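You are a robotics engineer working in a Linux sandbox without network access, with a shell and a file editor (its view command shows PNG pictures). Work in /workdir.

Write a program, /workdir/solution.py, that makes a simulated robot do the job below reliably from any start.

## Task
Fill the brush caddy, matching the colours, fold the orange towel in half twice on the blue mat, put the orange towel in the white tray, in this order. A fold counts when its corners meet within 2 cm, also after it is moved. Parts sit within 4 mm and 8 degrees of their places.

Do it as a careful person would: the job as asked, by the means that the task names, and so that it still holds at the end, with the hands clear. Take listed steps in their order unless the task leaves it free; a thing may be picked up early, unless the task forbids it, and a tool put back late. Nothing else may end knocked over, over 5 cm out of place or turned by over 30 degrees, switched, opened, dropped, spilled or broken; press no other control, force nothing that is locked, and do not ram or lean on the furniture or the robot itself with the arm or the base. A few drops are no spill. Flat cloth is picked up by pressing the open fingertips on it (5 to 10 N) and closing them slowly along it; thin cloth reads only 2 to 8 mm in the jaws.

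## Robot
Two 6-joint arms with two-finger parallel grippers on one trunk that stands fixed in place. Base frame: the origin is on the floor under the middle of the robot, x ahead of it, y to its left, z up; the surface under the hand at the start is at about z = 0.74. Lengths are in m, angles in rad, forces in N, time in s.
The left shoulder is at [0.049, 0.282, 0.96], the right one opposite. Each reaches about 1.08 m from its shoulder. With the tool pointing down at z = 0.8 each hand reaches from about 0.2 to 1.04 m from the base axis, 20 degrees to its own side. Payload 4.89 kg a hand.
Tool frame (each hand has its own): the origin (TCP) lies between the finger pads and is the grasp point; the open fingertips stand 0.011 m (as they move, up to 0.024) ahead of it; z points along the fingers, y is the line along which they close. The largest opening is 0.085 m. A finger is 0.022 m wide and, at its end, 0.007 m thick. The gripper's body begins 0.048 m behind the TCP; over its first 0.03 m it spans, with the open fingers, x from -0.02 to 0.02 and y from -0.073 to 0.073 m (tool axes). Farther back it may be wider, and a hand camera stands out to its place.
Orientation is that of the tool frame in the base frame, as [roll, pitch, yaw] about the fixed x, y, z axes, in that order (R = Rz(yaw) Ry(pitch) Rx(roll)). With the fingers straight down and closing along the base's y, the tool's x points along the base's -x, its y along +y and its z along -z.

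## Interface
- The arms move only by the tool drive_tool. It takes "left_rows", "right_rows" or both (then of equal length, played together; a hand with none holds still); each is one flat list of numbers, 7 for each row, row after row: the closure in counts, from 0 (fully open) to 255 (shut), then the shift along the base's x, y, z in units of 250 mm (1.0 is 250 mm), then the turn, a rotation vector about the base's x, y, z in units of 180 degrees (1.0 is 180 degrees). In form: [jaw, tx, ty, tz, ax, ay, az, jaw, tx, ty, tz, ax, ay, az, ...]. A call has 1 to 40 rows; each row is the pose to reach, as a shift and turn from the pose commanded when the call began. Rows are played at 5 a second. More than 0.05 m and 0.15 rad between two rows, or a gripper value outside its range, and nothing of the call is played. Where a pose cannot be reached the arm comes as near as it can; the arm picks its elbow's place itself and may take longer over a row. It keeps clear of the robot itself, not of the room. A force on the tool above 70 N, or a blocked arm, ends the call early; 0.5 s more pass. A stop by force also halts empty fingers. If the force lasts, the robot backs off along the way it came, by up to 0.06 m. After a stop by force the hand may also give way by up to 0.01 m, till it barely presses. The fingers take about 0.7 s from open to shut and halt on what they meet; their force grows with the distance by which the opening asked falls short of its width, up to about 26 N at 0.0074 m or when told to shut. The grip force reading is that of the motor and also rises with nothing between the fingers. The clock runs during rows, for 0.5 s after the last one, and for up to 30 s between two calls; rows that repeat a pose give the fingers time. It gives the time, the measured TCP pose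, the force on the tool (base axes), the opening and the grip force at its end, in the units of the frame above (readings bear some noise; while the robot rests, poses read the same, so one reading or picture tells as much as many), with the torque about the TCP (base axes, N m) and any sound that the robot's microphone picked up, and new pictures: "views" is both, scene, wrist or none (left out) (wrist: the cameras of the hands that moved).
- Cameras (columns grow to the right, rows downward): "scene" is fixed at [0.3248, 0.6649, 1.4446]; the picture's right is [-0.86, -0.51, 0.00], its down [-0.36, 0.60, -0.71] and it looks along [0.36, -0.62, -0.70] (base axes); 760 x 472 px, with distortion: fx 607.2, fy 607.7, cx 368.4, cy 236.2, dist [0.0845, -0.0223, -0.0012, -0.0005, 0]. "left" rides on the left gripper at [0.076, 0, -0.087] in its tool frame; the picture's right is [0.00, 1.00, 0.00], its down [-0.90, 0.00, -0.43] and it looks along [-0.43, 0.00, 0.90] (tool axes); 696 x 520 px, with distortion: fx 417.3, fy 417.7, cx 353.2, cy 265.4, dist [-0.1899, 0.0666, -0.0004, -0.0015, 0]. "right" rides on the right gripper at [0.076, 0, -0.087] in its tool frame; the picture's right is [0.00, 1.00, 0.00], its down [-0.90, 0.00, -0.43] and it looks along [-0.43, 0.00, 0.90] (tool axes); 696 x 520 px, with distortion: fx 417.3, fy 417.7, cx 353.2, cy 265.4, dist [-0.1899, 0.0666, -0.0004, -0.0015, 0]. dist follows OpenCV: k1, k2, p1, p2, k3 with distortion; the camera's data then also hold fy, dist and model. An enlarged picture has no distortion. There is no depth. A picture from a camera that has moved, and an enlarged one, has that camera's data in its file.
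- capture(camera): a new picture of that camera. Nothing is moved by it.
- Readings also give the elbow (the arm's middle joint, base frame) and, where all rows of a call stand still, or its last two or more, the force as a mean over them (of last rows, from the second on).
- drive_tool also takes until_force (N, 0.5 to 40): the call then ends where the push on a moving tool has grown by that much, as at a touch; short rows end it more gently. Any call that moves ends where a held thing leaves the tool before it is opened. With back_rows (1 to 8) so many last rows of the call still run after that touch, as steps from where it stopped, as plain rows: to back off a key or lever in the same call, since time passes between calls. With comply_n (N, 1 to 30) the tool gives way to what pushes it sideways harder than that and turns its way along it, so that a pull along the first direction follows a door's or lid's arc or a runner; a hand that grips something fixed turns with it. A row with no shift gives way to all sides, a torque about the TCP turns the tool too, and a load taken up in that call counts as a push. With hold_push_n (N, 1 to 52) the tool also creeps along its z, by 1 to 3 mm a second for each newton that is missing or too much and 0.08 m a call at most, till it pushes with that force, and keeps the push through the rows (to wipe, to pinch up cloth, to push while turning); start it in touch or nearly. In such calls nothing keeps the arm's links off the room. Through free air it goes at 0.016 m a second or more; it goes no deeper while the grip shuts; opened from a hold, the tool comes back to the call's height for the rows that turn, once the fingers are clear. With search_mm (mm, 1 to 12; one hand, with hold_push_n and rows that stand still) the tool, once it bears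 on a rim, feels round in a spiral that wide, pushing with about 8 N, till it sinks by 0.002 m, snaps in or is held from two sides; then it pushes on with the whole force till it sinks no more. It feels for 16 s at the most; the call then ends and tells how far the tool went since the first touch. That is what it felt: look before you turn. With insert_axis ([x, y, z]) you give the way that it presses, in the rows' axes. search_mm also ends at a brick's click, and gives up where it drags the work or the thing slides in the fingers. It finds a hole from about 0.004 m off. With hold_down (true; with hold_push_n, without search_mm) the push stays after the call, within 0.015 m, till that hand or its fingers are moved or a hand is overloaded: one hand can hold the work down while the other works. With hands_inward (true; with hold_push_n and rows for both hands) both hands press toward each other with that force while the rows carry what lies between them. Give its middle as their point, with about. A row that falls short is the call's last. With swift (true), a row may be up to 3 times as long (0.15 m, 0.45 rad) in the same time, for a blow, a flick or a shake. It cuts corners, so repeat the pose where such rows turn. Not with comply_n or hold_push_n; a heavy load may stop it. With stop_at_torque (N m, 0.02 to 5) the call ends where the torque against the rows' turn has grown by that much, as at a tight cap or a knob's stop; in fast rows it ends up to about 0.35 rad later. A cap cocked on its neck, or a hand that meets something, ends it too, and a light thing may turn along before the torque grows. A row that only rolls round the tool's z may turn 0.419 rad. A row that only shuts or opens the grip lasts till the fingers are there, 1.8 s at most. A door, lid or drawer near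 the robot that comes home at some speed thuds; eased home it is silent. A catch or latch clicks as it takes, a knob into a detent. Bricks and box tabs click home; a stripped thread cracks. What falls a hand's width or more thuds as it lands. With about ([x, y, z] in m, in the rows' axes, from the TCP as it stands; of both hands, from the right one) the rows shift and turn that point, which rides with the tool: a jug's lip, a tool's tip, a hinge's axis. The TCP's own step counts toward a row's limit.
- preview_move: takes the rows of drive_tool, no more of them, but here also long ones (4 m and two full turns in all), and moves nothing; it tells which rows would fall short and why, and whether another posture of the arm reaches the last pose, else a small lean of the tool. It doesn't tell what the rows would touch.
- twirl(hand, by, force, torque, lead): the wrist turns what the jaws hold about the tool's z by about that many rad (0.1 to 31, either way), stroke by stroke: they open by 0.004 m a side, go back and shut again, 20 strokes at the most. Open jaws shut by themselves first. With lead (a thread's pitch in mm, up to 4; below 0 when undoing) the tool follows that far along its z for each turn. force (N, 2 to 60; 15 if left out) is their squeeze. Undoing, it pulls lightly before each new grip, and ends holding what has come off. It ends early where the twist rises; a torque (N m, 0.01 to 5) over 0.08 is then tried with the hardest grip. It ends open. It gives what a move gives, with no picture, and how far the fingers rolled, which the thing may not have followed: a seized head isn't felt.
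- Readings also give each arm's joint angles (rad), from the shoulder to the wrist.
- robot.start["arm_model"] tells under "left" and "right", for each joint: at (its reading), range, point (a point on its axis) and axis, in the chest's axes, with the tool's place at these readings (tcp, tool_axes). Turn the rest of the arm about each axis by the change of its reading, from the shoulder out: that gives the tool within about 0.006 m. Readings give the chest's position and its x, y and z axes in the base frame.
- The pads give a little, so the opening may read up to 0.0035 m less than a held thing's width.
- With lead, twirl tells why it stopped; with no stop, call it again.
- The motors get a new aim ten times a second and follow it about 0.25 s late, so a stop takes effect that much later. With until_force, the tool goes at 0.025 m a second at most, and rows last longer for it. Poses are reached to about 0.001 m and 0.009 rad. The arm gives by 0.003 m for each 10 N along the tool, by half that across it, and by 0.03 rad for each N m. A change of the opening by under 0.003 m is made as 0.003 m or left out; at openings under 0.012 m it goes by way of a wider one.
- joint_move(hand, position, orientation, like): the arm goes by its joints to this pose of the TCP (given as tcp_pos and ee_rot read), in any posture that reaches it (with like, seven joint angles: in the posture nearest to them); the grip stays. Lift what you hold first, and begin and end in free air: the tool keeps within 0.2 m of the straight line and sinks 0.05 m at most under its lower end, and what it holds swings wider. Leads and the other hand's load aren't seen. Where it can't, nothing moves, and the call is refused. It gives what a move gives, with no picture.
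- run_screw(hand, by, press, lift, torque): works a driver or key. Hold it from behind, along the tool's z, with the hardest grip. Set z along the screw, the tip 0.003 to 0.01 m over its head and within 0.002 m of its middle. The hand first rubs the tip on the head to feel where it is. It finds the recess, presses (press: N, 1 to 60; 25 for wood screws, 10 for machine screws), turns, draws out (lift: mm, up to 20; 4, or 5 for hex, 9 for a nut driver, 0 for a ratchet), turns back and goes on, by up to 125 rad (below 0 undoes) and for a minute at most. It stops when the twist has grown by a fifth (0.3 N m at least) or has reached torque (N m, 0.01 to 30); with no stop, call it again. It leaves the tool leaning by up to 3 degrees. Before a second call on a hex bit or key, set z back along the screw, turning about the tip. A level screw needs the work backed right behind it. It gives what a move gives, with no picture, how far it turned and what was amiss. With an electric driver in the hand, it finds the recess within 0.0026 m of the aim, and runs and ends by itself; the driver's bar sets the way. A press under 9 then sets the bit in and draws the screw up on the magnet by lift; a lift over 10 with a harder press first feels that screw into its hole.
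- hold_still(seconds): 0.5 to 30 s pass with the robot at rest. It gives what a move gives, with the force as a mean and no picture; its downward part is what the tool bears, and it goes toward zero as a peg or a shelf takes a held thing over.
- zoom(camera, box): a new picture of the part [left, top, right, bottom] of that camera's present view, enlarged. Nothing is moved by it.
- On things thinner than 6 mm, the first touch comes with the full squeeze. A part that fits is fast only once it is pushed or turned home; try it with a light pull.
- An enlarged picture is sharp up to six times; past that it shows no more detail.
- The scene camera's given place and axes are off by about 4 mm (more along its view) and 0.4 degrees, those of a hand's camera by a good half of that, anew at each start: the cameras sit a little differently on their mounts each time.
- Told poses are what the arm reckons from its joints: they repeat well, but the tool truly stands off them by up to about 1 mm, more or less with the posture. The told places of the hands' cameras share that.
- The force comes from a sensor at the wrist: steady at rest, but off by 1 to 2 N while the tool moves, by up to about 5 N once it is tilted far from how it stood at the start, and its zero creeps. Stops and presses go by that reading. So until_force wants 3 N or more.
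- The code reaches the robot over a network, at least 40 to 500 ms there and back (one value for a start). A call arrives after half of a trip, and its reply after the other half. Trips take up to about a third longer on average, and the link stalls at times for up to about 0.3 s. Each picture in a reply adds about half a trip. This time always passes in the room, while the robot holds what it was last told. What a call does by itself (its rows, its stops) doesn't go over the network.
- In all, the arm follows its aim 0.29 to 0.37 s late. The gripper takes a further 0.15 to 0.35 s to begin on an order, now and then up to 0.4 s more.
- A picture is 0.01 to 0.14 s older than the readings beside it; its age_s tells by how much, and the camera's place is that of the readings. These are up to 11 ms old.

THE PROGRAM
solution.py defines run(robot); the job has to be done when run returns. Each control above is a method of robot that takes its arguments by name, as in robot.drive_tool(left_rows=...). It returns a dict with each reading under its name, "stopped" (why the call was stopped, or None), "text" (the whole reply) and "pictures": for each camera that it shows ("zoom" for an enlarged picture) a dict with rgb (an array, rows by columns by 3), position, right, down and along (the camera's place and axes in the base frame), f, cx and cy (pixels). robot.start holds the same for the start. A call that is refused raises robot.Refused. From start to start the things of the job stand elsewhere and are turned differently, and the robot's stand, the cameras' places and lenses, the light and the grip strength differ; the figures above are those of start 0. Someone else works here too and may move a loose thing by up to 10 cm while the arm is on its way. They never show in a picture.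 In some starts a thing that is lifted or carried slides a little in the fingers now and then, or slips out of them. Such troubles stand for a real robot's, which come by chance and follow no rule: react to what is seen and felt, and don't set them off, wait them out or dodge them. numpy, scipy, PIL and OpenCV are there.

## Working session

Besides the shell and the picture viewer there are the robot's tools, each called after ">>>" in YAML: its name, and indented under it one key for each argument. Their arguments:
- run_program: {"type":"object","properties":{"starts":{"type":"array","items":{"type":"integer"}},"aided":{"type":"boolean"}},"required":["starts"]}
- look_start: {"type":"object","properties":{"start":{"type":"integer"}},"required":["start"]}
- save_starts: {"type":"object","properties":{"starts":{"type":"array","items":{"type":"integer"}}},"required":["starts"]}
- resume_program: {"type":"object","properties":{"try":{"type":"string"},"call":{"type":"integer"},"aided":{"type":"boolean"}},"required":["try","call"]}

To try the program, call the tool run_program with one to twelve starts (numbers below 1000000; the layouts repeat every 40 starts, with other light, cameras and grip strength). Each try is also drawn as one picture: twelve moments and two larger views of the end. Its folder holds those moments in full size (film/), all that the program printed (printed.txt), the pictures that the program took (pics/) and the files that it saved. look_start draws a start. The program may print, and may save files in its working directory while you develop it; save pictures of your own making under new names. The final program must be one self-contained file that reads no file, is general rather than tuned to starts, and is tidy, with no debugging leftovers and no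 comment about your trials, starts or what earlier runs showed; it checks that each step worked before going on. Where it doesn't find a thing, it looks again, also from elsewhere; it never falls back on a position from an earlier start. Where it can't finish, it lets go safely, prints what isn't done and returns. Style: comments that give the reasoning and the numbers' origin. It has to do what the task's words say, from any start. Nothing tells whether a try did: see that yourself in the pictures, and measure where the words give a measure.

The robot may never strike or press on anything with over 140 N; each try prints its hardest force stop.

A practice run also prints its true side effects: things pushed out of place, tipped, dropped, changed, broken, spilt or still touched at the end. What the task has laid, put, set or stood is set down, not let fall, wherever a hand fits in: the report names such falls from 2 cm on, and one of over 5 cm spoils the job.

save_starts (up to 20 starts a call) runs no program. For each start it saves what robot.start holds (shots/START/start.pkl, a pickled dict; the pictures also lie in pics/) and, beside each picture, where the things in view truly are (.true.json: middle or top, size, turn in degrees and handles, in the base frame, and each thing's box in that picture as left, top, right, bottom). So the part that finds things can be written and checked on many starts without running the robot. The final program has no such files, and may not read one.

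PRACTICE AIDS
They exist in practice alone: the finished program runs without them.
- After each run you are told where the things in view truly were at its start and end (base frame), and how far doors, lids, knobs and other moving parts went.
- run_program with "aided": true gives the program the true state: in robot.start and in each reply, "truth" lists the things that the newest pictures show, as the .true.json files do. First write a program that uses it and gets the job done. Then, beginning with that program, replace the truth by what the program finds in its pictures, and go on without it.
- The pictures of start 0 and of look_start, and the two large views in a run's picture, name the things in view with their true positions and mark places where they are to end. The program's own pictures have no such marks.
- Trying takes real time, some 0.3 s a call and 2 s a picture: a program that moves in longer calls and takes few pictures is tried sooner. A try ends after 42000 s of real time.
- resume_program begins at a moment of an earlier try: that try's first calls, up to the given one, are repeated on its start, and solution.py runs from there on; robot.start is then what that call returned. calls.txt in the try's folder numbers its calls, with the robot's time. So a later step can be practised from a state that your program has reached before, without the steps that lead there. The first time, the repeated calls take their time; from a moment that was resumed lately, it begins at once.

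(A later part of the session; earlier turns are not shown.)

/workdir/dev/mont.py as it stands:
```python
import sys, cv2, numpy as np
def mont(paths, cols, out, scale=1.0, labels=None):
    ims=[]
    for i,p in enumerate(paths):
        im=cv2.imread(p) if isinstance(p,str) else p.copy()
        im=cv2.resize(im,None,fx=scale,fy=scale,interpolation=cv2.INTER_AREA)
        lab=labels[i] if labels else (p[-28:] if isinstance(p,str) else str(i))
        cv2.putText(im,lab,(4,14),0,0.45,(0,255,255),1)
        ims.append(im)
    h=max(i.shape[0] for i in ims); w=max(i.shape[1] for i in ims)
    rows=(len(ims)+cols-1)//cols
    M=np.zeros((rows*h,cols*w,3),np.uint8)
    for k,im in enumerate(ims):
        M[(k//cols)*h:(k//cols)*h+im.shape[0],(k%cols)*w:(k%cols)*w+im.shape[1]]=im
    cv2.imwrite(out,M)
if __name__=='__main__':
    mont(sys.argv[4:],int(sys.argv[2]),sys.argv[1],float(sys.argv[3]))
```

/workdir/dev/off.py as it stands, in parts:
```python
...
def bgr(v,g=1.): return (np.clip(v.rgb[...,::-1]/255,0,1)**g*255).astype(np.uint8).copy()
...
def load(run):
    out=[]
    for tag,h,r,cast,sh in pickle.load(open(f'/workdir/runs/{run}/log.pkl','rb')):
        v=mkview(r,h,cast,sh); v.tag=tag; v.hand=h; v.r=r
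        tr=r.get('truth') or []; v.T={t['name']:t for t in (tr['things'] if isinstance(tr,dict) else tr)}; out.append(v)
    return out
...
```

```bash
cd /workdir && cat src/d_caddy.py; cat dev/tail1.py; cat dev/off.py
```

```text
# ---------------------------------------------------------------- filling the caddy

HOLE_FLOOR = TABLE + 0.008      # felt with a part
PAD = 0.012     # the middle of the pads' hold lies this far ahead of the TCP
# A foot carried this high clears a seated bottle, also after sliding 25 mm in the fingers.
CARRY = HOLE_FLOOR + 0.1 + 0.027
NEAR = CADDY_TOP + 0.04     # from here down a foot goes by feel
# A lying part is gripped with the tool pitched by this much toward its foot. A quarter turn
# later it stands, with the tool pitched about as much the other way.
LYING_PITCH = -0.85


def hand_points(opening):
    """Points all over the fingers, the gripper's body and the camera, in tool axes."""
    boxes = finger_boxes(opening) + [((-0.02, 0, -0.08), (0.02, 0.073, -0.048)),
                                     ((-0.04, 0, -0.2), (0.04, 0.04, -0.08)),
                                     ((0.05, 0, -0.11), (0.1, 0.03, -0.075))]
    points = np.concatenate([
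        list(itertools.product(*(np.linspace(a, b, min(2 + int((b - a) / 0.006), 8))
                                 for a, b in zip(low, high)))) for low, high in boxes])
    return np.concatenate([points, points * [1, -1, 1]])


class CaddyJob:
    """The left hand puts each part into the hole of its colour."""

    hand = "left"

    def __init__(self, rig, mat):
        self.rig, self.mat = rig, mat
        self.caddy = None
        self.loose = {}     # part -> foot and axis, for those on the table
        self.seated = set()
        self.tried = set()
        self.surveys = 0

    def run(self):
        for _ in range(12):
            try:
                self.survey()
                # Standing parts first, as they may be in the way of a fallen one; and the low
                # brushes before the bottles, so that the hand seldom works beside a bottle.
                for part in sorted(self.loose, key=lambda part: (
                        self.loose[part][1][2] < 0.5, part in self.tried, PARTS.index(part))):
                    self.put_in(part)
            except Failed as trouble:
                print(f"{trouble}; looking again")
                self.let_go()
            if len(self.seated) == len(PARTS):
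                return
        raise Failed("not in the caddy: "
                     + ", ".join(part.name for part in PARTS if part not in self.seated))

    # ------------------------------------------------------------ looking

    def above(self, xy, z, yaw=0.0, lean=(0.0, 0.0)):
        return self.rig.reaching(self.hand, at_height(xy, z), yaw, lean)

    def survey(self):
        """Find the caddy and the parts, left of the mat, from three places high up."""
        # Each new survey stands a little elsewhere, to see what was hidden from the last.
        middle = self.mat + [0, 0.33] + 0.06 * heading(2.4 * self.surveys) * min(self.surveys, 1)
        self.surveys += 1
        stands = [((-0.15, -0.2), 0.5, -0.1), ((-0.15, 0.22), -0.5, -0.1), ((0.04, 0), 0, -0.25)]
        views = [self.rig.look(self.hand, self.above(middle + off, 1.1, yaw, back * heading(yaw)),
                               opening=OPEN) for off, yaw, back in stands]
        self.inspect_caddy(max((find_caddy(view, middle, 0.33) for view in views),
                               key=lambda found: found[1])[0])
        self.loose = {}
        for part in self.tried - self.seated:       # it may have slipped into its hole
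            if self.seat_score(views, part) > 0.4:
                self.seated.add(part)
        # The area searched begins at the table's near edge, just before the mat's.
        area = self.mat + [0.1, 0.3], 0.345
        # Black comes last: shadows and bristles are dark too, so all that is known is left out.
        for part in sorted(set(PARTS) - self.seated, key=lambda part: part.colour == "black"):
            if part.colour == "black":
                self.hide_known(views, block=True)
            found = [find_part(views, part, Grid(*area, 0.004), self.caddy)]
            if part in self.tried or (found[0][2] < 0.5 and self.surveys > 1):
                found.append(find_part(views, part, Grid(*area, 0.007), self.caddy, LEVEL_AXES))
            foot, axis, score = max(found, key=lambda trial: trial[2])
            if score > 0.25:
                self.loose[part] = foot, axis

    def inspect_caddy(self, rough):
        """Fit the caddy from close by and, the first time, read the colours of its rings."""
        colours = self.caddy and self.caddy.colours
        for yaw in (0.0, -0.8, 0.8):
            view = self.rig.look(self.hand, self.above(rough.xy, CARRY + 0.06, yaw))
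            caddy, fit = fit_caddy(view, Caddy(rough.xy, rough.yaw, colours))
            if fit < 0.35:
                caddy, _ = find_caddy(view, rough.xy, 0.12)
                caddy, fit = fit_caddy(view, Caddy(caddy.xy, caddy.yaw, colours))
            caddy.colours = colours or read_ring_colours(view, caddy)
            if fit >= 0.35 and caddy.colours:
                self.caddy = caddy
                return
        raise Failed("the caddy and its coloured rings were not seen")

    def seat(self, part):
        return at_height(self.caddy.hole(part.colour), HOLE_FLOOR)

    def seat_score(self, views, part):
        return joint_score(views, colour_maps(views, part), part, self.seat(part),
                           lowest=CADDY_TOP - HOLE_FLOOR)

    def known(self, but=None):
        """Each part whose place is known, with its foot and axis."""
        places = {**self.loose, **{part: (self.seat(part), UP) for part in self.seated}}
        return [(part, *place) for part, place in places.items() if part is not but]

    def hide_known(self, views, but=None, block=False):
        corners = self.caddy.place(CADDY_HALF * np.array([(1, 1), (1, -1), (-1, 1), (-1, -1)]))
        for view in views:
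            if block:
                view.hide(at_height(corners[:, None], [TABLE, CADDY_TOP]).reshape(-1, 3))
            for part, foot, axis in self.known(but):
                view.hide(part.hull(foot, axis), 1)

    def locate(self, part, yaw):
        """Find a loose part exactly, from two sides, ending over it at about this yaw."""
        foot, axis = self.loose[part]
        middle = foot + part.body / 2 * axis
        aside = -1.2 if yaw > bearing(self.rig.outward(self.hand, middle)) else 1.2
        views = [self.rig.look(self.hand, self.above(middle, CARRY + 0.025, turn),
                               opening=self.wide(part)) for turn in (yaw + aside, yaw)]
        grid = Grid(middle, 0.04, 0.0025)
        foot, axis, score = max((find_part(views, part, grid, self.caddy, axes)
                                 for axes in ([UP], LEVEL_AXES)), key=lambda trial: trial[2])
        if axis[2]:
            foot = fit_standing(views, part, foot)
        else:
            foot, axis = fit_lying(views, part, foot, axis)
        # Someone may have moved it between the two pictures, so the last must show it by itself.
        last, shown = part_score(views[-1], views[-1].colour(part.colour), part, foot, axis)
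        if score < 0.3 or (shown > 0.5 and last < 0.15):
            raise Failed(f"the {part.name} is not where it was seen before")
        self.loose[part] = foot, axis
        return foot, axis

    def follow_caddy(self, view):
        """Fit the caddy anew, as it may have been moved. Gives how far it was off."""
        caddy, fit = fit_caddy(view, self.caddy)
        if fit < 0.35:
            caddy, _ = find_caddy(view, self.caddy.xy, 0.12)
            caddy, fit = fit_caddy(view, Caddy(caddy.xy, caddy.yaw, self.caddy.colours))
        if fit < 0.35:
            raise Failed("the caddy is not where it was")
        off = distance(caddy.place(HOLES[:, :2]), self.caddy.place(HOLES[:, :2])).max()
        self.caddy = caddy
        return off

    # ------------------------------------------------------------ planning

    @staticmethod
    def wide(part):
        return 2 * part.radius + 0.02

    @staticmethod
    def holding(point, yaw, pitch):
        """The pads' hold at this point. The jaws' line is level, so a part that is taken upright
        is upright again wherever the tool has the same pitch about that line."""
        return Pose(point, yaw, pitch * heading(yaw), PAD)

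    def lifted(self, pose, z):
        """The same hold at height z, leaning more if the reach needs it."""
        return self.rig.reaching(self.hand, at_height(pose.point(PAD), z), pose.yaw, pose.lean, PAD)

    def room(self, pose, points, part):
        """The least gap between the hand, coming straight down to this pose, and other things."""
        points = pose.pos + points @ pose.rot.T
        gaps = [0.02, *self.caddy.gap(points[points[:, 2] < CADDY_TOP + 0.002, :2])]
        for other, foot, axis in self.known(but=part):
            if axis[2]:
                discs = [(foot, other.radius, foot[2] + other.body + 0.003),
                         (foot, TOP_RADIUS, foot[2] + other.height)]
            else:
                discs = [(foot + along * axis, other.radius, foot[2] + other.radius)
                         for along in np.linspace(0.005, other.height - 0.005, 5)]
            for centre, radius, top in discs:
                gaps.extend(distance(points[points[:, 2] < top + 0.002], centre) - radius - 0.001)
        return min(gaps)

    def within_reach(self, pose):
        """Can the hand be here and 7 cm higher, with its wrist well inside its range?"""
        outward = bearing(self.rig.outward(self.hand, pose.pos))
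        return (self.rig.spare_reach(self.hand, pose.shifted(0.07 * UP)) > 0.008
                and distance(pose.point(-0.242), self.rig.axis[self.hand]) > 0.22
                and abs(pose.yaw - outward) < 2.2)

    def best_hold(self, part, foot, pitch):
        """Of the holds on an upright part, the one with most room; and that room."""
        outward = bearing(self.rig.outward(self.hand, foot))
        points = hand_points(self.wide(part))
        trials = [(-1.0, -1.0, None)]
        for turn in np.arange(-1.6, 1.61, 0.1):
            pose = self.holding(foot + part.grip * UP, outward + turn, pitch)
            if self.within_reach(pose):
                room = self.room(pose, points, part)
                trials.append((room - 0.003 * abs(turn), room, pose))
        _, room, pose = max(trials, key=lambda trial: trial[0])
        return pose, room

    def plan(self, part):
        """How to hold a standing part: with the least pitch that reaches both it and its hole."""
        trials = []
        for pitch in np.arange(0, 0.51, 0.05):
            pose, room = self.best_hold(part, self.loose[part][0], pitch)
            room = min(room, self.best_hold(part, self.seat(part), pitch)[1], 0.004)
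            trials.append((room - 0.004 * pitch, pose, pitch))
            if room == 0.004:
                break
        room, pose, pitch = max(trials, key=lambda trial: trial[0])
        if room < -0.008:
            raise Failed(f"the hand can't get at the {part.name} or its hole")
        return pose, pitch

    def righting(self, part, middle, yaw):
        """The two holds that stand up a part lying here toward `yaw`; None if there is no room."""
        taken = self.holding(at_height(middle, TABLE + part.radius + 0.004), yaw, LYING_PITCH)
        stood = self.holding(at_height(middle, TABLE + part.body / 2), yaw, LYING_PITCH + np.pi / 2)
        points = hand_points(self.wide(part))
        if all(self.within_reach(pose) and self.room(pose, points, part) > 0.012
               for pose in (taken, stood)):
            return taken, stood
        return None

    def free_spots(self, part, near):
        """Places on the table left of the mat that are well clear of all things, nearest first."""
        xy = Grid(self.mat + [0, 0.38], 0.18, 0.03).xy.reshape(-1, 2)
        clear = (self.caddy.gap(xy) > 0.07) & (distance(xy, self.rig.axis[self.hand]) < 0.75)
        for _, foot, _ in self.known(but=part):
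            clear &= distance(xy, foot) > 0.09
        return sorted(xy[clear], key=lambda spot: distance(spot, near))

    # ------------------------------------------------------------ moving

    def put_in(self, part):
        self.tried.add(part)
        foot, axis = self.loose[part]
        yaw = self.plan(part)[0].yaw if axis[2] else bearing(self.rig.outward(self.hand, foot))
        if not self.locate(part, yaw)[1][2]:
            self.stand_up(part)
            if not self.locate(part, self.plan(part)[0].yaw)[1][2]:
                raise Failed(f"the {part.name} fell over again")
        hold, pitch = self.plan(part)
        self.take(part, hold)
        try:
            self.insert(part, pitch)
        except Failed:
            if self.holds(part):
                self.put_aside(part, pitch)
            raise
        view = self.rig.look(self.hand, self.above(self.seat(part), CARRY + 0.04,
                                                   self.rig.pose(self.hand).yaw))
        if self.seat_score([view], part) < 0.25:
            raise Failed(f"the {part.name} doesn't show in its hole")
        self.seated.add(part)

    def holds(self, part):
        # The pads give by up to 3.5 mm, and a brush's collar is 2.5 mm wider than its handle.
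        opening = self.rig.opening(self.hand)
        return not self.rig.asked[self.hand] and 0.018 < opening < 2 * part.radius + 0.006

    def check_held(self, part):
        if not self.holds(part):
            raise Failed(f"the {part.name} is not between the jaws")

    def take(self, part, hold, lift=CARRY):
        """Come down on the part by feel, grip it and lift its foot to `lift`."""
        rig, hand = self.rig, self.hand
        over = self.lifted(hold, CARRY + 0.01)
        rig.go(hand, over, hold.shifted(0.06 * UP), opening=self.wide(part), rest=1)
        if rig.go(hand, hold, speed=0.025, until_force=6):
            raise Failed(f"the fingers met something on the way down to the {part.name}")
        rig.go(hand, opening=0.0, rest=1)
        self.check_held(part)
        del self.loose[part]
        rig.go(hand, hold.shifted(0.06 * UP), self.lifted(hold, lift + part.grip), speed=0.15)
        self.check_held(part)

    def lower(self, hold, above=0.035, speed=0.02):
        """Bring the hold down by feel till the part stands on something. Gives how far above
        `hold` that was; a part that has slid in the fingers stands early."""
        rig, hand = self.rig, self.hand
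        rig.go(hand, hold.shifted(above * UP), speed=0.15, rest=1)
        rig.go(hand, hold.shifted(-0.006 * UP), speed=speed, until_force=5)
        return rig.pose(hand).pos[2] - hold.pos[2]

    def insert(self, part, pitch):
        rig, hand = self.rig, self.hand
        # Look from the carrying height, then from just over the hole, till the caddy stays put.
        height, depth = CARRY, CADDY_TOP - HOLE_FLOOR
        for _ in range(6):
            hold, _ = self.best_hold(part, self.seat(part), pitch)
            if hold is None:
                raise Failed(f"the hole for the {part.name} is out of reach")
            view = rig.look(hand, self.lifted(hold, height + part.grip))
            self.check_held(part)
            held = view.tool.point(PAD)
            view.hide(np.concatenate([part.hull(held - (part.grip + slid) * UP)
                                      for slid in (0, 0.02)]), 3)
            self.hide_known([view])
            if self.follow_caddy(view) > 0.008:
                rig.go(hand, self.lifted(view.tool, CARRY + part.grip))
                height = CARRY
            elif height == CARRY:
                height = NEAR
            else:
                break
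        else:
            raise Failed("the caddy keeps moving")
        hold = self.holding(self.seat(part) + part.grip * UP, hold.yaw, pitch)
        short = self.lower(hold, NEAR - HOLE_FLOOR - 0.005, speed=0.015)
        self.check_held(part)
        if short > depth - 0.006:       # on the rim: the hole has little over 1 mm of play
            rig.go(hand, least=2, hold_push_n=9, search_mm=5, insert_axis=[0, 0, -1])
            short = rig.pose(hand).pos[2] - hold.pos[2]
            print("searched", round(short, 4), end=" ")
        print("short", round(short, 4), end="; ")
        if short > depth - 0.003:
            raise Failed(f"the {part.name} doesn't go into its hole")
        self.let_go()

    def put_aside(self, part, pitch):
        """Stand the held part on a free spot of the table."""
        here = self.rig.pose(self.hand)
        self.rig.go(self.hand, self.lifted(here, CARRY + part.grip), speed=0.15)
        for spot in self.free_spots(part, here.pos):
            hold, room = self.best_hold(part, at_height(spot, TABLE), pitch)
            if room > 0.01:
                self.rig.go(self.hand, self.lifted(hold, CARRY + part.grip))
                self.lower(hold, above=0.06)
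                return

    def stand_up(self, part):
        """Stand a fallen part on its foot, after laying it elsewhere if it has no room here."""
        rig, hand = self.rig, self.hand
        for _ in range(3):
            foot, axis = self.loose[part]
            middle = foot + part.body / 2 * axis
            outward = bearing(rig.outward(hand, middle))
            holds = self.righting(part, middle, wrap(bearing(axis), outward))
            if holds:
                break
            self.lay_elsewhere(part, middle, wrap(bearing(axis), outward), outward)
            if self.locate(part, rig.pose(hand).yaw)[1][2]:
                return
        else:
            raise Failed(f"there is no room to stand the {part.name} up")
        taken, stood = holds
        self.take(part, taken, lift=TABLE + 0.03)
        rig.go(hand, stood.shifted(0.05 * UP), turn=0.5)
        self.check_held(part)
        self.lower(stood, above=0.025, speed=0.012)
        self.loose[part] = at_height(middle, TABLE), UP
        self.let_go()

    def lay_elsewhere(self, part, middle, toward, outward):
        """Take a lying part from above and lay it crosswise on a free spot."""
        rig, hand = self.rig, self.hand
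        yaw = outward + wrap(2 * (toward - outward)) / 2     # either end may be ahead
        points = hand_points(self.wide(part))
        # With the fingertips 3 mm over the table the pads reach below the part's middle.
        holds = [self.holding(at_height(middle + along * heading(toward), TABLE + 0.016), yaw, pitch)
                 for pitch in (0, 0.2, -0.2, 0.4, -0.4) for along in (0, 0.015, -0.015, 0.028)]
        hold = max(holds, key=lambda pose: min(self.room(pose, points, part), 0.005)
                   - (not self.within_reach(pose)))
        for spot, side in itertools.product(self.free_spots(part, middle), (1, -1)):
            ahead = bearing(rig.outward(hand, spot))
            turned = yaw + wrap(ahead + side * np.pi / 2 - toward)
            if abs(turned - ahead) < 1.7 and self.righting(part, spot, ahead + side * np.pi / 2):
                break
        else:
            raise Failed(f"there is no free spot for the {part.name}")
        self.take(part, hold)
        laid = self.holding(at_height(spot, hold.point(PAD)[2]), turned, hold.lean @ heading(yaw))
        rig.go(hand, self.lifted(laid, CARRY + part.grip))
        self.check_held(part)
        self.lower(laid, above=0.025, speed=0.012)
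        axis = at_height(heading(ahead + side * np.pi / 2), 0)
        self.loose[part] = at_height(spot, TABLE + part.radius) - part.body / 2 * axis, axis
        self.let_go()

    def let_go(self):
        """Open by a little and rise straight up, clear of all parts."""
        rig, hand = self.rig, self.hand
        if not rig.asked[hand]:
            rig.go(hand, opening=rig.opening(hand) + 0.016, rest=1)
        pose = rig.pose(hand)
        if pose.point(PAD)[2] < CARRY:
            rig.go(hand, pose.shifted(0.04 * UP), self.lifted(pose, CARRY + 0.02), speed=0.15)


import pickle
LOG=[]
def _wrap():
    ov=Rig.view
    def view(s,h):
        v=ov(s,h); r=s.reading
        if h in (r.get('pictures') or {}):
            import traceback; tag='/'.join(f.name for f in traceback.extract_stack()[-4:-1])
            LOG.append((tag,h,{k:(x if k!='pictures' else {h:x[h]}) for k,x in r.items() if k!='text'},s.cast[h],s.shift[h]))
        return v
    Rig.view=view
_wrap()
def truth_of(rig,name):
    tr=rig.reading.get('truth') or []
    for t in (tr['things'] if isinstance(tr,dict) else tr):
        if t['name']==name.replace('brush','dauber brush') or t['name']==name: return t
_loc=CaddyJob.locate
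def loc(s,part,yaw):
    foot,axis=_loc(s,part,yaw); t=truth_of(s.rig,part.name)
    if t: print(part.colour[0]+('' if axis[2] else '(lying)'),'%.1f'%(distance(foot+axis*part.height/2,t['centre'])*1000),end=' ')
    return foot,axis
CaddyJob.locate=loc
def run(robot):
    rig=Rig(robot)
    mat,sc=find_mat([rig.view(h) for h in HANDS],np.array([.62,-.2]),.35)
    v=rig.look('right',rig.reaching('right',[*(mat+[-.12,-.22]),1.1],0,(-.1,-.1)),opening=OPEN)
    mat2,sc2=find_mat([v],mat,.1)
    try: CaddyJob(rig,mat2).run()
    except Failed as e: print('FAILED',e)
    finally: pickle.dump(LOG,open('log.pkl','wb'))
import sys,glob,pickle,json,time
sys.path.insert(0,'/workdir/dev')
from geo import truth,start
from mont import mont
import os
for f in sorted(glob.glob('/workdir/src/*.py')): exec(compile(open(f).read(),f,'exec'))
np.set_printoptions(precision=4,suppress=True,linewidth=200)
def mkview(reply,h,cast=None,shift=np.zeros(3)):
    p=reply['pictures'][h]
    tool=Pose.of(reply[h+'_tcp_pos'],Rotation.from_euler('xyz',reply[h+'_ee_rot']).as_matrix(),0)
    return View(p,tool,reply[h+'_grip_width'],white_balance(p['rgb']) if cast is None else cast,shift)
def bgr(v,g=1.): return (np.clip(v.rgb[...,::-1]/255,0,1)**g*255).astype(np.uint8).copy()
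def calview(reply,h,cast=None):
    v=mkview(reply,h,cast); sh,sure=camera_shift(v); v=mkview(reply,h,cast,sh); v.sh=sh; v.sure=sure; return v
def tname(p): return p.name.replace('brush','dauber brush')
def load(run):
    out=[]
    for tag,h,r,cast,sh in pickle.load(open(f'/workdir/runs/{run}/log.pkl','rb')):
        v=mkview(r,h,cast,sh); v.tag=tag; v.hand=h; v.r=r
        tr=r.get('truth') or []; v.T={t['name']:t for t in (tr['things'] if isinstance(tr,dict) else tr)}; out.append(v)
    return out
def shade(v,g=.8):
    im=bgr(v,g); im[v.free<.5]=im[v.free<.5]//2+np.array([40,0,40],np.uint8); return im
```

```bash
cd /workdir && cat dev/lib0.py; cat dev/mont.py dev/geo.py; ls runs; ls runs/019_start6; cat runs/019_start6/printed.txt
```

```text
import time, pickle
import numpy as np, cv2
from scipy.spatial.transform import Rotation as Rot
np.set_printoptions(precision=4, suppress=True, linewidth=200)
SIDES=('left','right')
DOWN=np.diag([-1.,1.,-1.])
def Rz(a): return Rot.from_rotvec([0,0,a]).as_matrix()
def down(yaw=0., lean=(0,0)):
    # lean: horizontal vector toward which the fingers point, its length the angle
    return Rot.from_rotvec([lean[1],-lean[0],0]).as_matrix()@Rz(yaw)@DOWN
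def counts(w): return float(np.clip(255*(1-w/0.085),0,255))
class Rig:
    def __init__(s,robot):
        s.robot=robot; s.last=robot.start; s.jaw={}
        for h in SIDES:
            w=s.width(h); s.jaw[h]=255. if w<0.012 else counts(w)
        s.t0=time.time()
    def pos(s,h): return np.array(s.last[h+'_tcp_pos'])
    def rot(s,h): return Rot.from_euler('xyz',s.last[h+'_ee_rot']).as_matrix()
    def width(s,h): return s.last[h+'_grip_width']
    def force(s,h): return np.array(s.last[h+'_contact_force'])
    def say(s,tag,hs=SIDES):
        print('%-14s t=%.1f real=%.0f'%(tag,s.last['time_s'],time.time()-s.t0),s.last['stopped'] or '')
        for h in hs: print('     ',h,s.pos(h),'F',s.force(h),'w',s.width(h),'g',s.last[h+'_grasp_force'])
    def drive(s,**k):
        s.last=s.robot.drive_tool(**k); return s.last
    def go(s,paths,speed=0.2,turn=0.7,hold=0,minrows=1,**k):
        """paths: hand -> list of (pos, R, jaw); all the same length"""
        rows={h:[] for h in paths}
        cur={h:(s.pos(h),s.rot(h),s.jaw[h]) for h in paths}
        for i in range(len(next(iter(paths.values())))):
            n=minrows; seg={}
            for h in paths:
                p,R,j=paths[h][i]; p0,R0,j0=cur[h]
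                p=p0 if p is None else np.array(p,float); R=R0 if R is None else R; j=j0 if j is None else j
                rv=Rot.from_matrix(R@R0.T).as_rotvec()
                n=max(n,int(np.ceil(np.linalg.norm(p-p0)/(speed/5)-1e-6)),int(np.ceil(np.linalg.norm(rv)/(turn/5)-1e-6)))
                seg[h]=(p0,p,R0,rv,j0,j); cur[h]=(p,R,j)
            for h in paths:
                p0,p,R0,rv,j0,j=seg[h]
                for t in np.arange(1,n+1)/n:
                    rows[h].append((p0+t*(p-p0),Rot.from_rotvec(t*rv).as_matrix()@R0,j0+t*(j-j0)))
        for h in paths: rows[h]+= [rows[h][-1]]*hold
        base={h:(s.pos(h),s.rot(h)) for h in paths}
        N=len(next(iter(rows.values())))
        for a in range(0,N,40):
            args={}
            for h in paths:
                f=[]
                for p,R,j in rows[h][a:a+40]:
                    f+=[int(round(j)),*((p-base[h][0])/.25),*(Rot.from_matrix(R@base[h][1].T).as_rotvec()/np.pi)]
                args[h+'_rows']=[float(x) for x in f]
                base[h]=(p,R); s.jaw[h]=j
            kk=dict(k)
            if a+40<N: kk.pop('views',None)
            s.drive(**args,**kk)
            if s.last['stopped']: break
        return s.last
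    def to(s,h,p=None,R=None,j=None,**k): return s.go({h:[(p,R,j)]},**k)
    def snap(s,c):
        r=s.robot.capture(camera=c); s.cap=r; return r['pictures'][c]
    def thing(s,name,r=None):
        for t in (r or s.cap)['truth'] if not isinstance((r or s.cap)['truth'],dict) else (r or s.cap)['truth']['things']:
            if t['name']==name: return t
def tip(w): return float(np.interp(w,[0,.012,.025,.045,.065,.085],[.0245,.0247,.024,.0221,.018,.0113]))
def unit(v): v=np.array(v,float); return v/np.linalg.norm(v)
def yaw_for(h,d):
    a=np.arctan2(d[1],d[0])+(np.pi/2 if h=='left' else -np.pi/2)
    return (a+np.pi)%(2*np.pi)-np.pi
def tw(g,tag,cam='scene'):
    g.snap(cam); t=g.thing('orange towel')
    print(tag,'own',t and t['own_corners'],t and t['top_z'],t and t['lies_open'])
    return t and np.array(t['own_corners'])
def pinch(g,spec,w=.04,inner=.032,zc=.004,push=7,slide=.004,n=8,views=None):
    """spec: hand -> (corner xy, inward dir, R)"""
    over={};low={};shut={}
    for h,(c,d,R) in spec.items():
        d=unit(d); q=np.array(c[:2])+d*(inner-w/2)
        z=.74+zc+tip(w)
        over[h]=[([*q,z+.06],R,counts(w)),([*q,z+.015],R,counts(w))]
        low[h]=[([*q,z+.0005],R,counts(w))]
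        shut[h]=(q+d*slide)
    g.go(over); g.go(low,speed=.03); g.say('low',list(spec))
    kw={'views':views} if views else {}
    g.go({h:[(None,None,None)] for h in spec},minrows=3,hold_push_n=push); g.say('press',list(spec))
    g.go({h:[([*shut[h],g.pos(h)[2]],None,255)] for h in spec},minrows=n,hold=3,hold_push_n=push,**kw); g.say('pinch',list(spec))
def pinch(g,spec,w=.05,inner=.045,zc=.004,push=7,slide=0.,n=4,views=None,tilt=0.05):
    """spec: hand -> (corner xy, inward dir, yaw)"""
    over={};low={};shut={}
    for h,(c,d,yaw) in spec.items():
        d=unit(d); q=np.array(c[:2])+d*(inner-w/2-tilt*tip(w))
        R=down(yaw,d*tilt)
        z=.74+zc+tip(w)-tilt*w/2
        over[h]=[([*q,z+.06],R,counts(w)),([*q,z+.012],R,counts(w))]
        low[h]=[([*q,z+.001],R,counts(w))]
        shut[h]=(q+d*slide)
    g.go(over); g.go(low,speed=.02); g.say('low',list(spec))
    kw={'views':views} if views else {}
    g.go({h:[(None,None,None)] for h in spec},minrows=3,hold_push_n=push); g.say('press',list(spec))
    g.go({h:[(None if not slide else [*shut[h],g.pos(h)[2]],None,255)] for h in spec},minrows=n,hold=1,hold_push_n=push,**kw); g.say('pinch',list(spec))
def tt(g,tag):
    t=g.thing('orange towel',g.last); print(tag,'own',t and t['own_corners'],t and t['top_z'],t and t['lies_open'])
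    return np.array(t['own_corners'])
def release(g,spec,zc=.009,w=.05,stroke=.045):
    """spec: hand -> inward dir"""
    P={}
    for h,d in spec.items():
        d=np.array([*unit(d),0]); p=g.pos(h); 
        a=p-d*w/2; a[2]=.74+zc+tip(w); b=a-d*stroke
        P[h]=[(a,None,counts(w)),(b,None,None),(b+[0,0,.04],None,None)]
    g.go(P,speed=.06)
def spread_of(oc):
    D=np.linalg.norm(oc[:,None,:2]-oc[None,:,:2],axis=2)
    print('   rel mm',np.round((oc[:,:2]-oc[:,:2].mean(0))*1000).tolist(),'max %.1f'%(D.max()*1000))
def fold1(g,bias=.008):
    oc=tt(g,'flat'); mat=np.array(g.thing('blue mat',g.scene)['top'])
    D={'left':[1,-1],'right':[1,1]}
    C={'left':oc[1],'right':oc[2]}
    pinch(g,{h:(C[h],D[h],yaw_for(h,D[h])) for h in SIDES},n=6,slide=.01)
    g.go({h:[(g.pos(h)+[0,0,.02],None,None)] for h in SIDES}); g.say('up')
    y=mat[1]-.04; x=mat[0]; s=.13; xn=x-.17
    def both(W,**k): g.go({'left':[([a,y+s,z],down(np.pi/4),None) for a,z in W],'right':[([a,y-s,z],down(-np.pi/4),None) for a,z in W]},**k)
    both([(xn+.05,.95),(xn-.01,1.07)],speed=.15,hold=2); g.say('hung'); tt(g,'hung')
    both([(xn,1.045),(xn+.17,.905),(xn+.09,.86)],speed=.12,views='wrist'); oc=tt(g,'back')
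    m=(oc[0]+oc[3])[:2]/2; u=unit((oc[0]-oc[3])[:2]); n=np.array([u[1],-u[0]])
    g.go({h:[([*(m+u*(sg*s-bias)+n*.027),.74+.016+.0245],None,None)] for h,sg in (('left',1),('right',-1))},speed=.1); g.say('on'); tt(g,'on')
    release(g,D,zc=.015); oc=tt(g,'fold1'); print('  1-0',(oc[1]-oc[0])*1000,'2-3',(oc[2]-oc[3])*1000)
def fold2(g):
    h='right'; oc=tt(g,'strip')
    c=(oc[0]+oc[1])[:2]/2; e=(oc[2]+oc[3])[:2]/2; d=unit(e-c); n=np.array([-d[1],d[0]]); c=c+n*.06
    yaw=yaw_for('left',d)
    g.go({'right':[(g.pos('right')+[0,0,.1],None,None),([*c,.9],down(yaw),counts(.05))],'left':[(g.pos('left')+[0,.1,.2],None,None),([.55,.33,1.0],down(-.8),0)]})
    pinch(g,{h:(c,d,yaw)},n=6,slide=.012,zc=.007,tilt=.1,push=9); tt(g,'pinched')
    g.to(h,g.pos(h)+[*(d*.01),.04]); g.say('up',[h])
    def at(s,z,t): 
        R=down(yaw,-d*t); return (np.array([*(c+d*s),.74+z])-R[:,2]*.0245,R,None)
    g.go({h:[at(.08,.10,0),at(.15,.125,.2)]},speed=.12,views='wrist'); oc=tt(g,'top')
    L=((oc[2]+oc[3])[:2]/2-c)@d
    g.go({h:[at(.22,.09,.5),at(L-.045,.035,.7)]},speed=.12); tt(g,'down')
    g.to(h,None,None,counts(.03),hold=1)
    g.go({h:[(at(L+.02,.04,.7)[0],None,None),(at(L+.02,.1,.7)[0],None,None)]},speed=.08)
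    g.to(h,[c[0],e[1]+.08,.93],down(0),0,views='wrist'); spread_of(tt(g,'fold2'))
def transfer(g,mode,w=.06,margin=.017,side=.05,rel=.012):
    h='right'; oc=tt(g,'packet'); spread_of(oc); tray=np.array(g.thing('white tray',g.scene)['centre'])
    k=oc[:,:2].mean(0); ce=np.array(g.thing('orange towel',g.last)['centre'][:2])
    ex,ey=np.array([1.,0]),np.array([0,1.])
    d,n=(ex,ey) if mode=='near' else (ey,ex)
    c=k+d*(margin+w/2)+n*side
    yaw=np.pi/2 if mode=='near' else 0
    g.go({h:[([*c,.83],down(yaw),counts(w)),([*c,.74+.02+tip(w)],None,None)]})
    g.to(h,[*c,.74+.008+tip(w)],speed=.02,until_force=6); g.say('touch',[h])
    g.to(h,minrows=2,hold_push_n=10)
    g.to(h,None,None,255,minrows=4,hold=1,hold_push_n=10,views='wrist'); g.say('pinch',[h]); spread_of(tt(g,'pinch'))
    f=g.pos(h)+g.rot(h)[:,2]*.0245
    Q=Rz(-np.pi/2)[:2,:2]; d2=Q@d
    def at(p,y,l):
        R=down(y,l); return (np.array(p)-R[:,2]*.0245,R,None)
    wall=np.array([0,-.15])*(mode!='near')
    g.go({h:[at(f+[*(d*.005),.04],yaw,d*.1),at(f+[*(d*.04),.15],yaw,d*.3)]},speed=.1,views='wrist'); g.say('up',[h]); tt(g,'up')
    q=np.array([*(tray[:2]+[0,.01]+Q@(k+d*(margin+w*.8)+n*side-ce)),f[2]+.004]); y2=yaw-np.pi/2
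    g.go({h:[at(q+[*(d2*.06),.14],y2,d2*.5+wall)]},speed=.12,hold=1); tt(g,'over')
    g.go({h:[at(q+[*(d2*.06),.09],y2,d2*.6+wall),at(q+[*(d2*.03),.05],y2,d2*.6+wall),at(q+[0,0,rel],y2,d2*.4+wall)]},speed=.08,views='wrist'); tt(g,'down'); g.say('down',[h])
    g.to(h,g.pos(h)+[*(-d2*.02),.012],None,counts(.06),minrows=4,hold=2,views='wrist'); tt(g,'open'); g.say('open',[h])
    g.go({h:[(g.pos(h)+[0,0,.06],None,None),([tray[0]-.03,tray[1]+.05,.93],down(0,[0,-.2]),0)]},views='wrist'); spread_of(tt(g,'end'))
def fold1(g,bias=.008):
    oc=tt(g,'flat'); mat=np.array(g.thing('blue mat',g.scene)['top'])
    u=unit((oc[1]-oc[2])[:2]); n=np.array([u[1],-u[0]])
    D={'left':n-u,'right':n+u}
    C={'left':oc[1],'right':oc[2]}
    pinch(g,{h:(C[h],D[h],yaw_for(h,D[h])) for h in SIDES},n=6,slide=.012)
    g.go({h:[(g.pos(h)+[0,0,.02],None,None)] for h in SIDES}); g.say('up')
    y=mat[1]-.04; x=mat[0]; s=.13; xn=x-.17
    def both(W,**k): g.go({'left':[([a,y+s,z],down(np.radians(t)),None) for a,z,t in W],'right':[([a,y-s,z],down(-np.radians(t)),None) for a,z,t in W]},**k)
    both([(xn+.05,.95,70),(xn-.04,1.07,100)],speed=.15,hold=2); g.say('hung'); tt(g,'hung')
    both([(xn+.06,1.035,100),(xn+.13,.99,100),(xn+.18,.91,45),(xn+.10,.86,45)],speed=.12,views='wrist'); oc=tt(g,'back')
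    m=(oc[0]+oc[3])[:2]/2; u=unit((oc[0]-oc[3])[:2]); n=np.array([u[1],-u[0]]); a=np.arctan2(n[1],n[0])
    g.go({h:[([*(m+u*(sg*s-bias)+n*.027),.74+.016+.0245],down(a+sg*np.pi/4),None)] for h,sg in (('left',1),('right',-1))},speed=.1); g.say('on'); tt(g,'on')
    release(g,{'left':n-u,'right':n+u},zc=.015); oc=tt(g,'fold1'); print('  1-0',(oc[1]-oc[0])*1000,'2-3',(oc[2]-oc[3])*1000)
def transfer2(g,w=.06,margin=.022,side=.065,tilt=0.,slide=.02,push=10,lean=.45,endlean=.15,rel=.004):
    h='right'; oc=tt(g,'packet'); spread_of(oc); tray=np.array(g.thing('white tray',g.scene)['centre'])
    T=g.thing('orange towel',g.last); ce=np.array(T['centre']); d=np.array([0,-1.]); print(T['corners'])
    edge=np.array([oc[:,0].mean()+side,max(c[1] for c in T['corners'])+.003])
    c=edge+d*(margin+w/2-tilt*tip(w))
    g.go({h:[([*c,.83],down(0,d*tilt),counts(w)),([*c,.74+.02+tip(w)],None,None)]})
    g.to(h,[*c,.74+.006+tip(w)],speed=.02,until_force=6); g.say('touch',[h])
    g.to(h,minrows=2,hold_push_n=push,views='wrist')
    g.to(h,g.pos(h)+[*(d*slide),0],None,255,minrows=8,hold=3,hold_push_n=push,views='wrist'); g.say('pinch',[h]); spread_of(tt(g,'pinch'))
    f=g.pos(h)+g.rot(h)[:,2]*.0245
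    free=f[1]-oc[:,1].mean(); print('free',free)
    def at(p,t):
        R=down(0,d*t); return (np.array(p)-R[:,2]*.0245,R,None)
    H=free+.055
    g.go({h:[at(f+[0,-.005,.04],.15),at(f+[0,-.04,H],lean)]},speed=.1,views='wrist'); g.say('up',[h]); tt(g,'up')
    q=np.array([*(tray[:2]+f[:2]-ce[:2]+[0,.005]),f[2]+.004])
    g.go({h:[at(q+[0,-free-.005,H],lean)]},speed=.12); tt(g,'over')
    g.go({h:[at(q+[0,-free-.005,free+.01],lean),at(q+[0,-free*.45,free*.65],lean)]},speed=.08,views='wrist'); tt(g,'half')
    g.go({h:[at(q+[0,-.012,.025],(lean+endlean)/2),at(q+[0,0,rel],endlean)]},speed=.08,views='wrist'); spread_of(tt(g,'down')); g.say('down',[h])
    g.to(h,g.pos(h)+[0,.02,.012],None,counts(.06),minrows=4,hold=2,views='wrist'); g.say('open',[h])
    g.go({h:[(g.pos(h)+[0,0,.06],None,None),([q[0]-.04,q[1]+.02,.93],down(0,d*.2),0)]},views='wrist'); spread_of(tt(g,'end'))
def transfer3(g,w=.06,margin=.008,side=.045,tilt=0.,slide=.02,push=10,lean=.35,endlean=.5,rel=.008,views=True):
    h='right'; oc=tt(g,'packet'); spread_of(oc); tray=np.array(g.thing('white tray',g.scene)['centre'])
    T=g.thing('orange towel',g.last); ce=np.array(T['centre']); d=np.array([0,1.]); print(T['corners'])
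    V={'views':'wrist'} if views else {}
    edge=np.array([oc[:,0].mean()+side,oc[:,1].max()])
    c=edge+d*(margin+w/2-tilt*tip(w))
    g.go({h:[([*c,.83],down(0,d*tilt),counts(w)),([*c,.74+.02+tip(w)],None,None)]})
    g.to(h,[*c,.74+.006+tip(w)],speed=.02,until_force=6); g.say('touch',[h])
    g.to(h,minrows=2,hold_push_n=push)
    g.to(h,g.pos(h)+[*(d*slide),0],None,255,minrows=8,hold=3,hold_push_n=push,views='wrist'); g.say('pinch',[h]); spread_of(tt(g,'pinch'))
    f=g.pos(h)+g.rot(h)[:,2]*.0245
    free=max(c[1] for c in T['corners'])-f[1]; print('free',free)
    def at(p,t):
        R=down(0,d*t); return (np.array(p)-R[:,2]*.0245,R,None)
    H=free+.06
    g.go({h:[at(f+[0,.005,.04],0),at(f+[0,.04,H],0)]},speed=.1,**V); g.say('up',[h])
    q=np.array([*(tray[:2]+f[:2]-ce[:2]+[0,.005]),f[2]+.004])
    g.go({h:[at(q+[0,free+.005,H],0)]},speed=.12)
    g.go({h:[at(q+[0,free+.005,free+.01],0),at(q+[0,free*.45,free*.65],-.15)]},speed=.08,**V)
    g.go({h:[at(q+[0,.012,.025],-lean),at(q+[0,0,rel],-endlean)]},speed=.08,views='wrist'); spread_of(tt(g,'down')); g.say('down',[h])
    g.to(h,g.pos(h)+[0,-.012,.02],None,counts(.06),minrows=4,hold=2,**V); g.say('open',[h])
    g.go({h:[(g.pos(h)+[0,0.02,.06],None,None),([tray[0]-.04,tray[1]+.04,.93],down(0,-d*.2),0)]},views='wrist'); spread_of(tt(g,'end'))
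def transfer2(g,w=.06,margin=.022,side=.065,tilt=0.,slide=.02,push=10,lean=.45,endlean=.15,rel=.004,drag=.04,ahead=.012):
    h='right'; oc=tt(g,'packet'); spread_of(oc); tray=np.array(g.thing('white tray',g.scene)['centre'])
    T=g.thing('orange towel',g.last); ce=np.array(T['centre']); d=np.array([0,-1.])
    edge=np.array([oc[:,0].mean()+side,max(c[1] for c in T['corners'])+.003])
    c=edge+d*(margin+w/2-tilt*tip(w))
    g.go({h:[([*c,.83],down(0,d*tilt),counts(w)),([*c,.74+.02+tip(w)],None,None)]})
    g.to(h,[*c,.74+.006+tip(w)],speed=.02,until_force=6)
    g.to(h,minrows=2,hold_push_n=push)
    g.to(h,g.pos(h)+[*(d*slide),0],None,255,minrows=8,hold=3,hold_push_n=push,views='wrist'); g.say('pinch',[h]); spread_of(tt(g,'pinch'))
    f=g.pos(h)+g.rot(h)[:,2]*.0245
    free=f[1]-oc[:,1].mean(); print('free',free)
    def at(p,t):
        R=down(0,d*t); return (np.array(p)-R[:,2]*.0245,R,None)
    H=free+.055
    g.go({h:[at(f+[0,-.005,.04],.15),at(f+[0,-.04,H],lean)]},speed=.1)
    q=np.array([*(tray[:2]+f[:2]-ce[:2]+[0,ahead]),f[2]+.004]); p=q-[0,drag,0]
    g.go({h:[at(p+[0,-free+.01,H],lean)]},speed=.12)
    g.go({h:[at(p+[0,-free+.01,free+.01],lean),at(p+[0,-free*.35,free*.65],lean)]},speed=.08,views='wrist'); spread_of(tt(g,'half'))
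    g.go({h:[at(p+[0,0,.025],lean)]},speed=.08,views='wrist'); spread_of(tt(g,'low'))
    g.go({h:[at(q+[0,-.01,.012],(lean+endlean)/2),at(q+[0,0,rel],endlean)]},speed=.06,views='wrist'); spread_of(tt(g,'down')); g.say('down',[h])
    g.to(h,g.pos(h)+[0,.02,.012],None,counts(.06),minrows=4,hold=2)
    g.go({h:[(g.pos(h)+[0,0,.06],None,None),([q[0]-.04,q[1]+.02,.93],down(0,d*.2),0)]},views='wrist'); spread_of(tt(g,'end'))
import sys, cv2, numpy as np
def mont(paths, cols, out, scale=1.0, labels=None):
    ims=[]
    for i,p in enumerate(paths):
        im=cv2.imread(p) if isinstance(p,str) else p.copy()
        im=cv2.resize(im,None,fx=scale,fy=scale,interpolation=cv2.INTER_AREA)
        lab=labels[i] if labels else (p[-28:] if isinstance(p,str) else str(i))
        cv2.putText(im,lab,(4,14),0,0.45,(0,255,255),1)
        ims.append(im)
    h=max(i.shape[0] for i in ims); w=max(i.shape[1] for i in ims)
    rows=(len(ims)+cols-1)//cols
    M=np.zeros((rows*h,cols*w,3),np.uint8)
    for k,im in enumerate(ims):
        M[(k//cols)*h:(k//cols)*h+im.shape[0],(k%cols)*w:(k%cols)*w+im.shape[1]]=im
    cv2.imwrite(out,M)
if __name__=='__main__':
    mont(sys.argv[4:],int(sys.argv[2]),sys.argv[1],float(sys.argv[3]))
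import numpy as np, cv2, json, pickle
def cam(p):
    R=np.array([p['right'],p['down'],p['along']],float)
    K=np.array([[p['f'],0,p['cx']],[0,p.get('fy',p['f']),p['cy']],[0,0,1]],float)
    d=np.array(p.get('dist',[0]*5),float)
    return np.array(p['position'],float),R,K,d
def project(p,P):
    o,R,K,d=cam(p)
    Q=(np.asarray(P,float)-o)@R.T
    x=Q[...,0]/Q[...,2]; y=Q[...,1]/Q[...,2]
    r2=x*x+y*y
    k=1+d[0]*r2+d[1]*r2*r2+d[4]*r2**3
    xd=x*k+2*d[2]*x*y+d[3]*(r2+2*x*x); yd=y*k+d[2]*(r2+2*y*y)+2*d[3]*x*y
    return np.stack([K[0,0]*xd+K[0,2],K[1,1]*yd+K[1,2]],-1)
def topview(p,c,half,res,z):
    # rows: x ascending (down), cols: y ascending (right) - like the wrist camera
    n=int(2*half/res)
    a=(np.arange(n)+.5)*res-half
    X,Y=np.meshgrid(c[0]+a,c[1]+a,indexing='ij')
    uv=project(p,np.stack([X,Y,np.full_like(X,z)],-1)).astype(np.float32)
    return cv2.remap(p['rgb'],uv[...,0],uv[...,1],cv2.INTER_CUBIC)
def truth(s):
    T={}
    for c in ['scene','left','right']:
        for t in json.load(open(f'/workdir/shots/{s}/pics/000_{c}.true.json'))['things']:
            T[t['name']]=t
    return T
def start(s): return pickle.load(open(f'/workdir/shots/{s}/start.pkl','rb'))
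003_start1
004_start22
005_start22
006_start22
007_start22
008_start22
009_start22
010_start22
011_start22
012_start22
013_start22
014_start22
015_start22
016_start0
016_start11
016_start18
016_start21
017_start0
018_start11
018_start18
018_start19
018_start22
018_start24
018_start3
018_start38
018_start6
019_start19
019_start24
019_start6
calls.txt
film
film.png
log.pkl
pics
printed.txt
solution.py
r 1.5 short -0.0004; g 1.4 short -0.0008; y 1.1 short 0.0004; b 0.8 short -0.0004; the black brush doesn't show in its hole; looking again
t 1.9 short 0.0; p 1.3 short 0.0007; the hand can't get at the black brush or its hole; looking again
the black brush is not where it was seen before; looking again
the hand can't get at the black brush or its hole; looking again
the black brush is not where it was seen before; looking again
the black brush is not where it was seen before; looking again
the hand can't get at the black brush or its hole; looking again
b 50.9 the hand can't get at the black brush or its hole; looking again
the black brush is not where it was seen before; looking again
the black brush is not where it was seen before; looking again
FAILED not in the caddy: black brush
```

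```bash
cd /workdir && cat > dev/s1.py <<'E'
exec(open('/workdir/dev/off.py').read())
ims=[];lab=[]
for run in ['019_start6','019_start19','019_start24']:
    V=load(run)
    k=0
    for i,v in enumerate(V):
        if v.tag.startswith('put_in/look') or 'put_in/look' in v.tag:
            if k in (1,3,5): ims.append(bgr(v,.8)); lab.append(f'{run} {i} {v.tag}')
            k+=1
    print(run,[(i,v.tag.split('/')[-2] if 'look' in v.tag.split('/')[-1] else v.tag) for i,v in enumerate(V)][:14])
mont(ims[:9],3,'view/a.png',.7,lab)
E
python3 dev/s1.py
```

```text
019_start6 [(0, '_run_code/<module>/run'), (1, '_run_code/<module>/run'), (2, 'run'), (3, 'survey'), (4, 'survey'), (5, 'survey'), (6, 'inspect_caddy'), (7, 'locate'), (8, 'locate'), (9, 'insert'), (10, 'insert'), (11, 'put_in'), (12, 'locate'), (13, 'locate')]
019_start19 [(0, '_run_code/<module>/run'), (1, '_run_code/<module>/run'), (2, 'run'), (3, 'survey'), (4, 'survey'), (5, 'survey'), (6, 'inspect_caddy'), (7, 'locate'), (8, 'locate'), (9, 'insert'), (10, 'insert'), (11, 'put_in'), (12, 'locate'), (13, 'locate')]
019_start24 [(0, '_run_code/<module>/run'), (1, '_run_code/<module>/run'), (2, 'run'), (3, 'survey'), (4, 'survey'), (5, 'survey'), (6, 'inspect_caddy'), (7, 'locate'), (8, 'locate'), (9, 'insert'), (10, 'insert'), (11, 'put_in'), (12, 'locate'), (13, 'locate')]
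```

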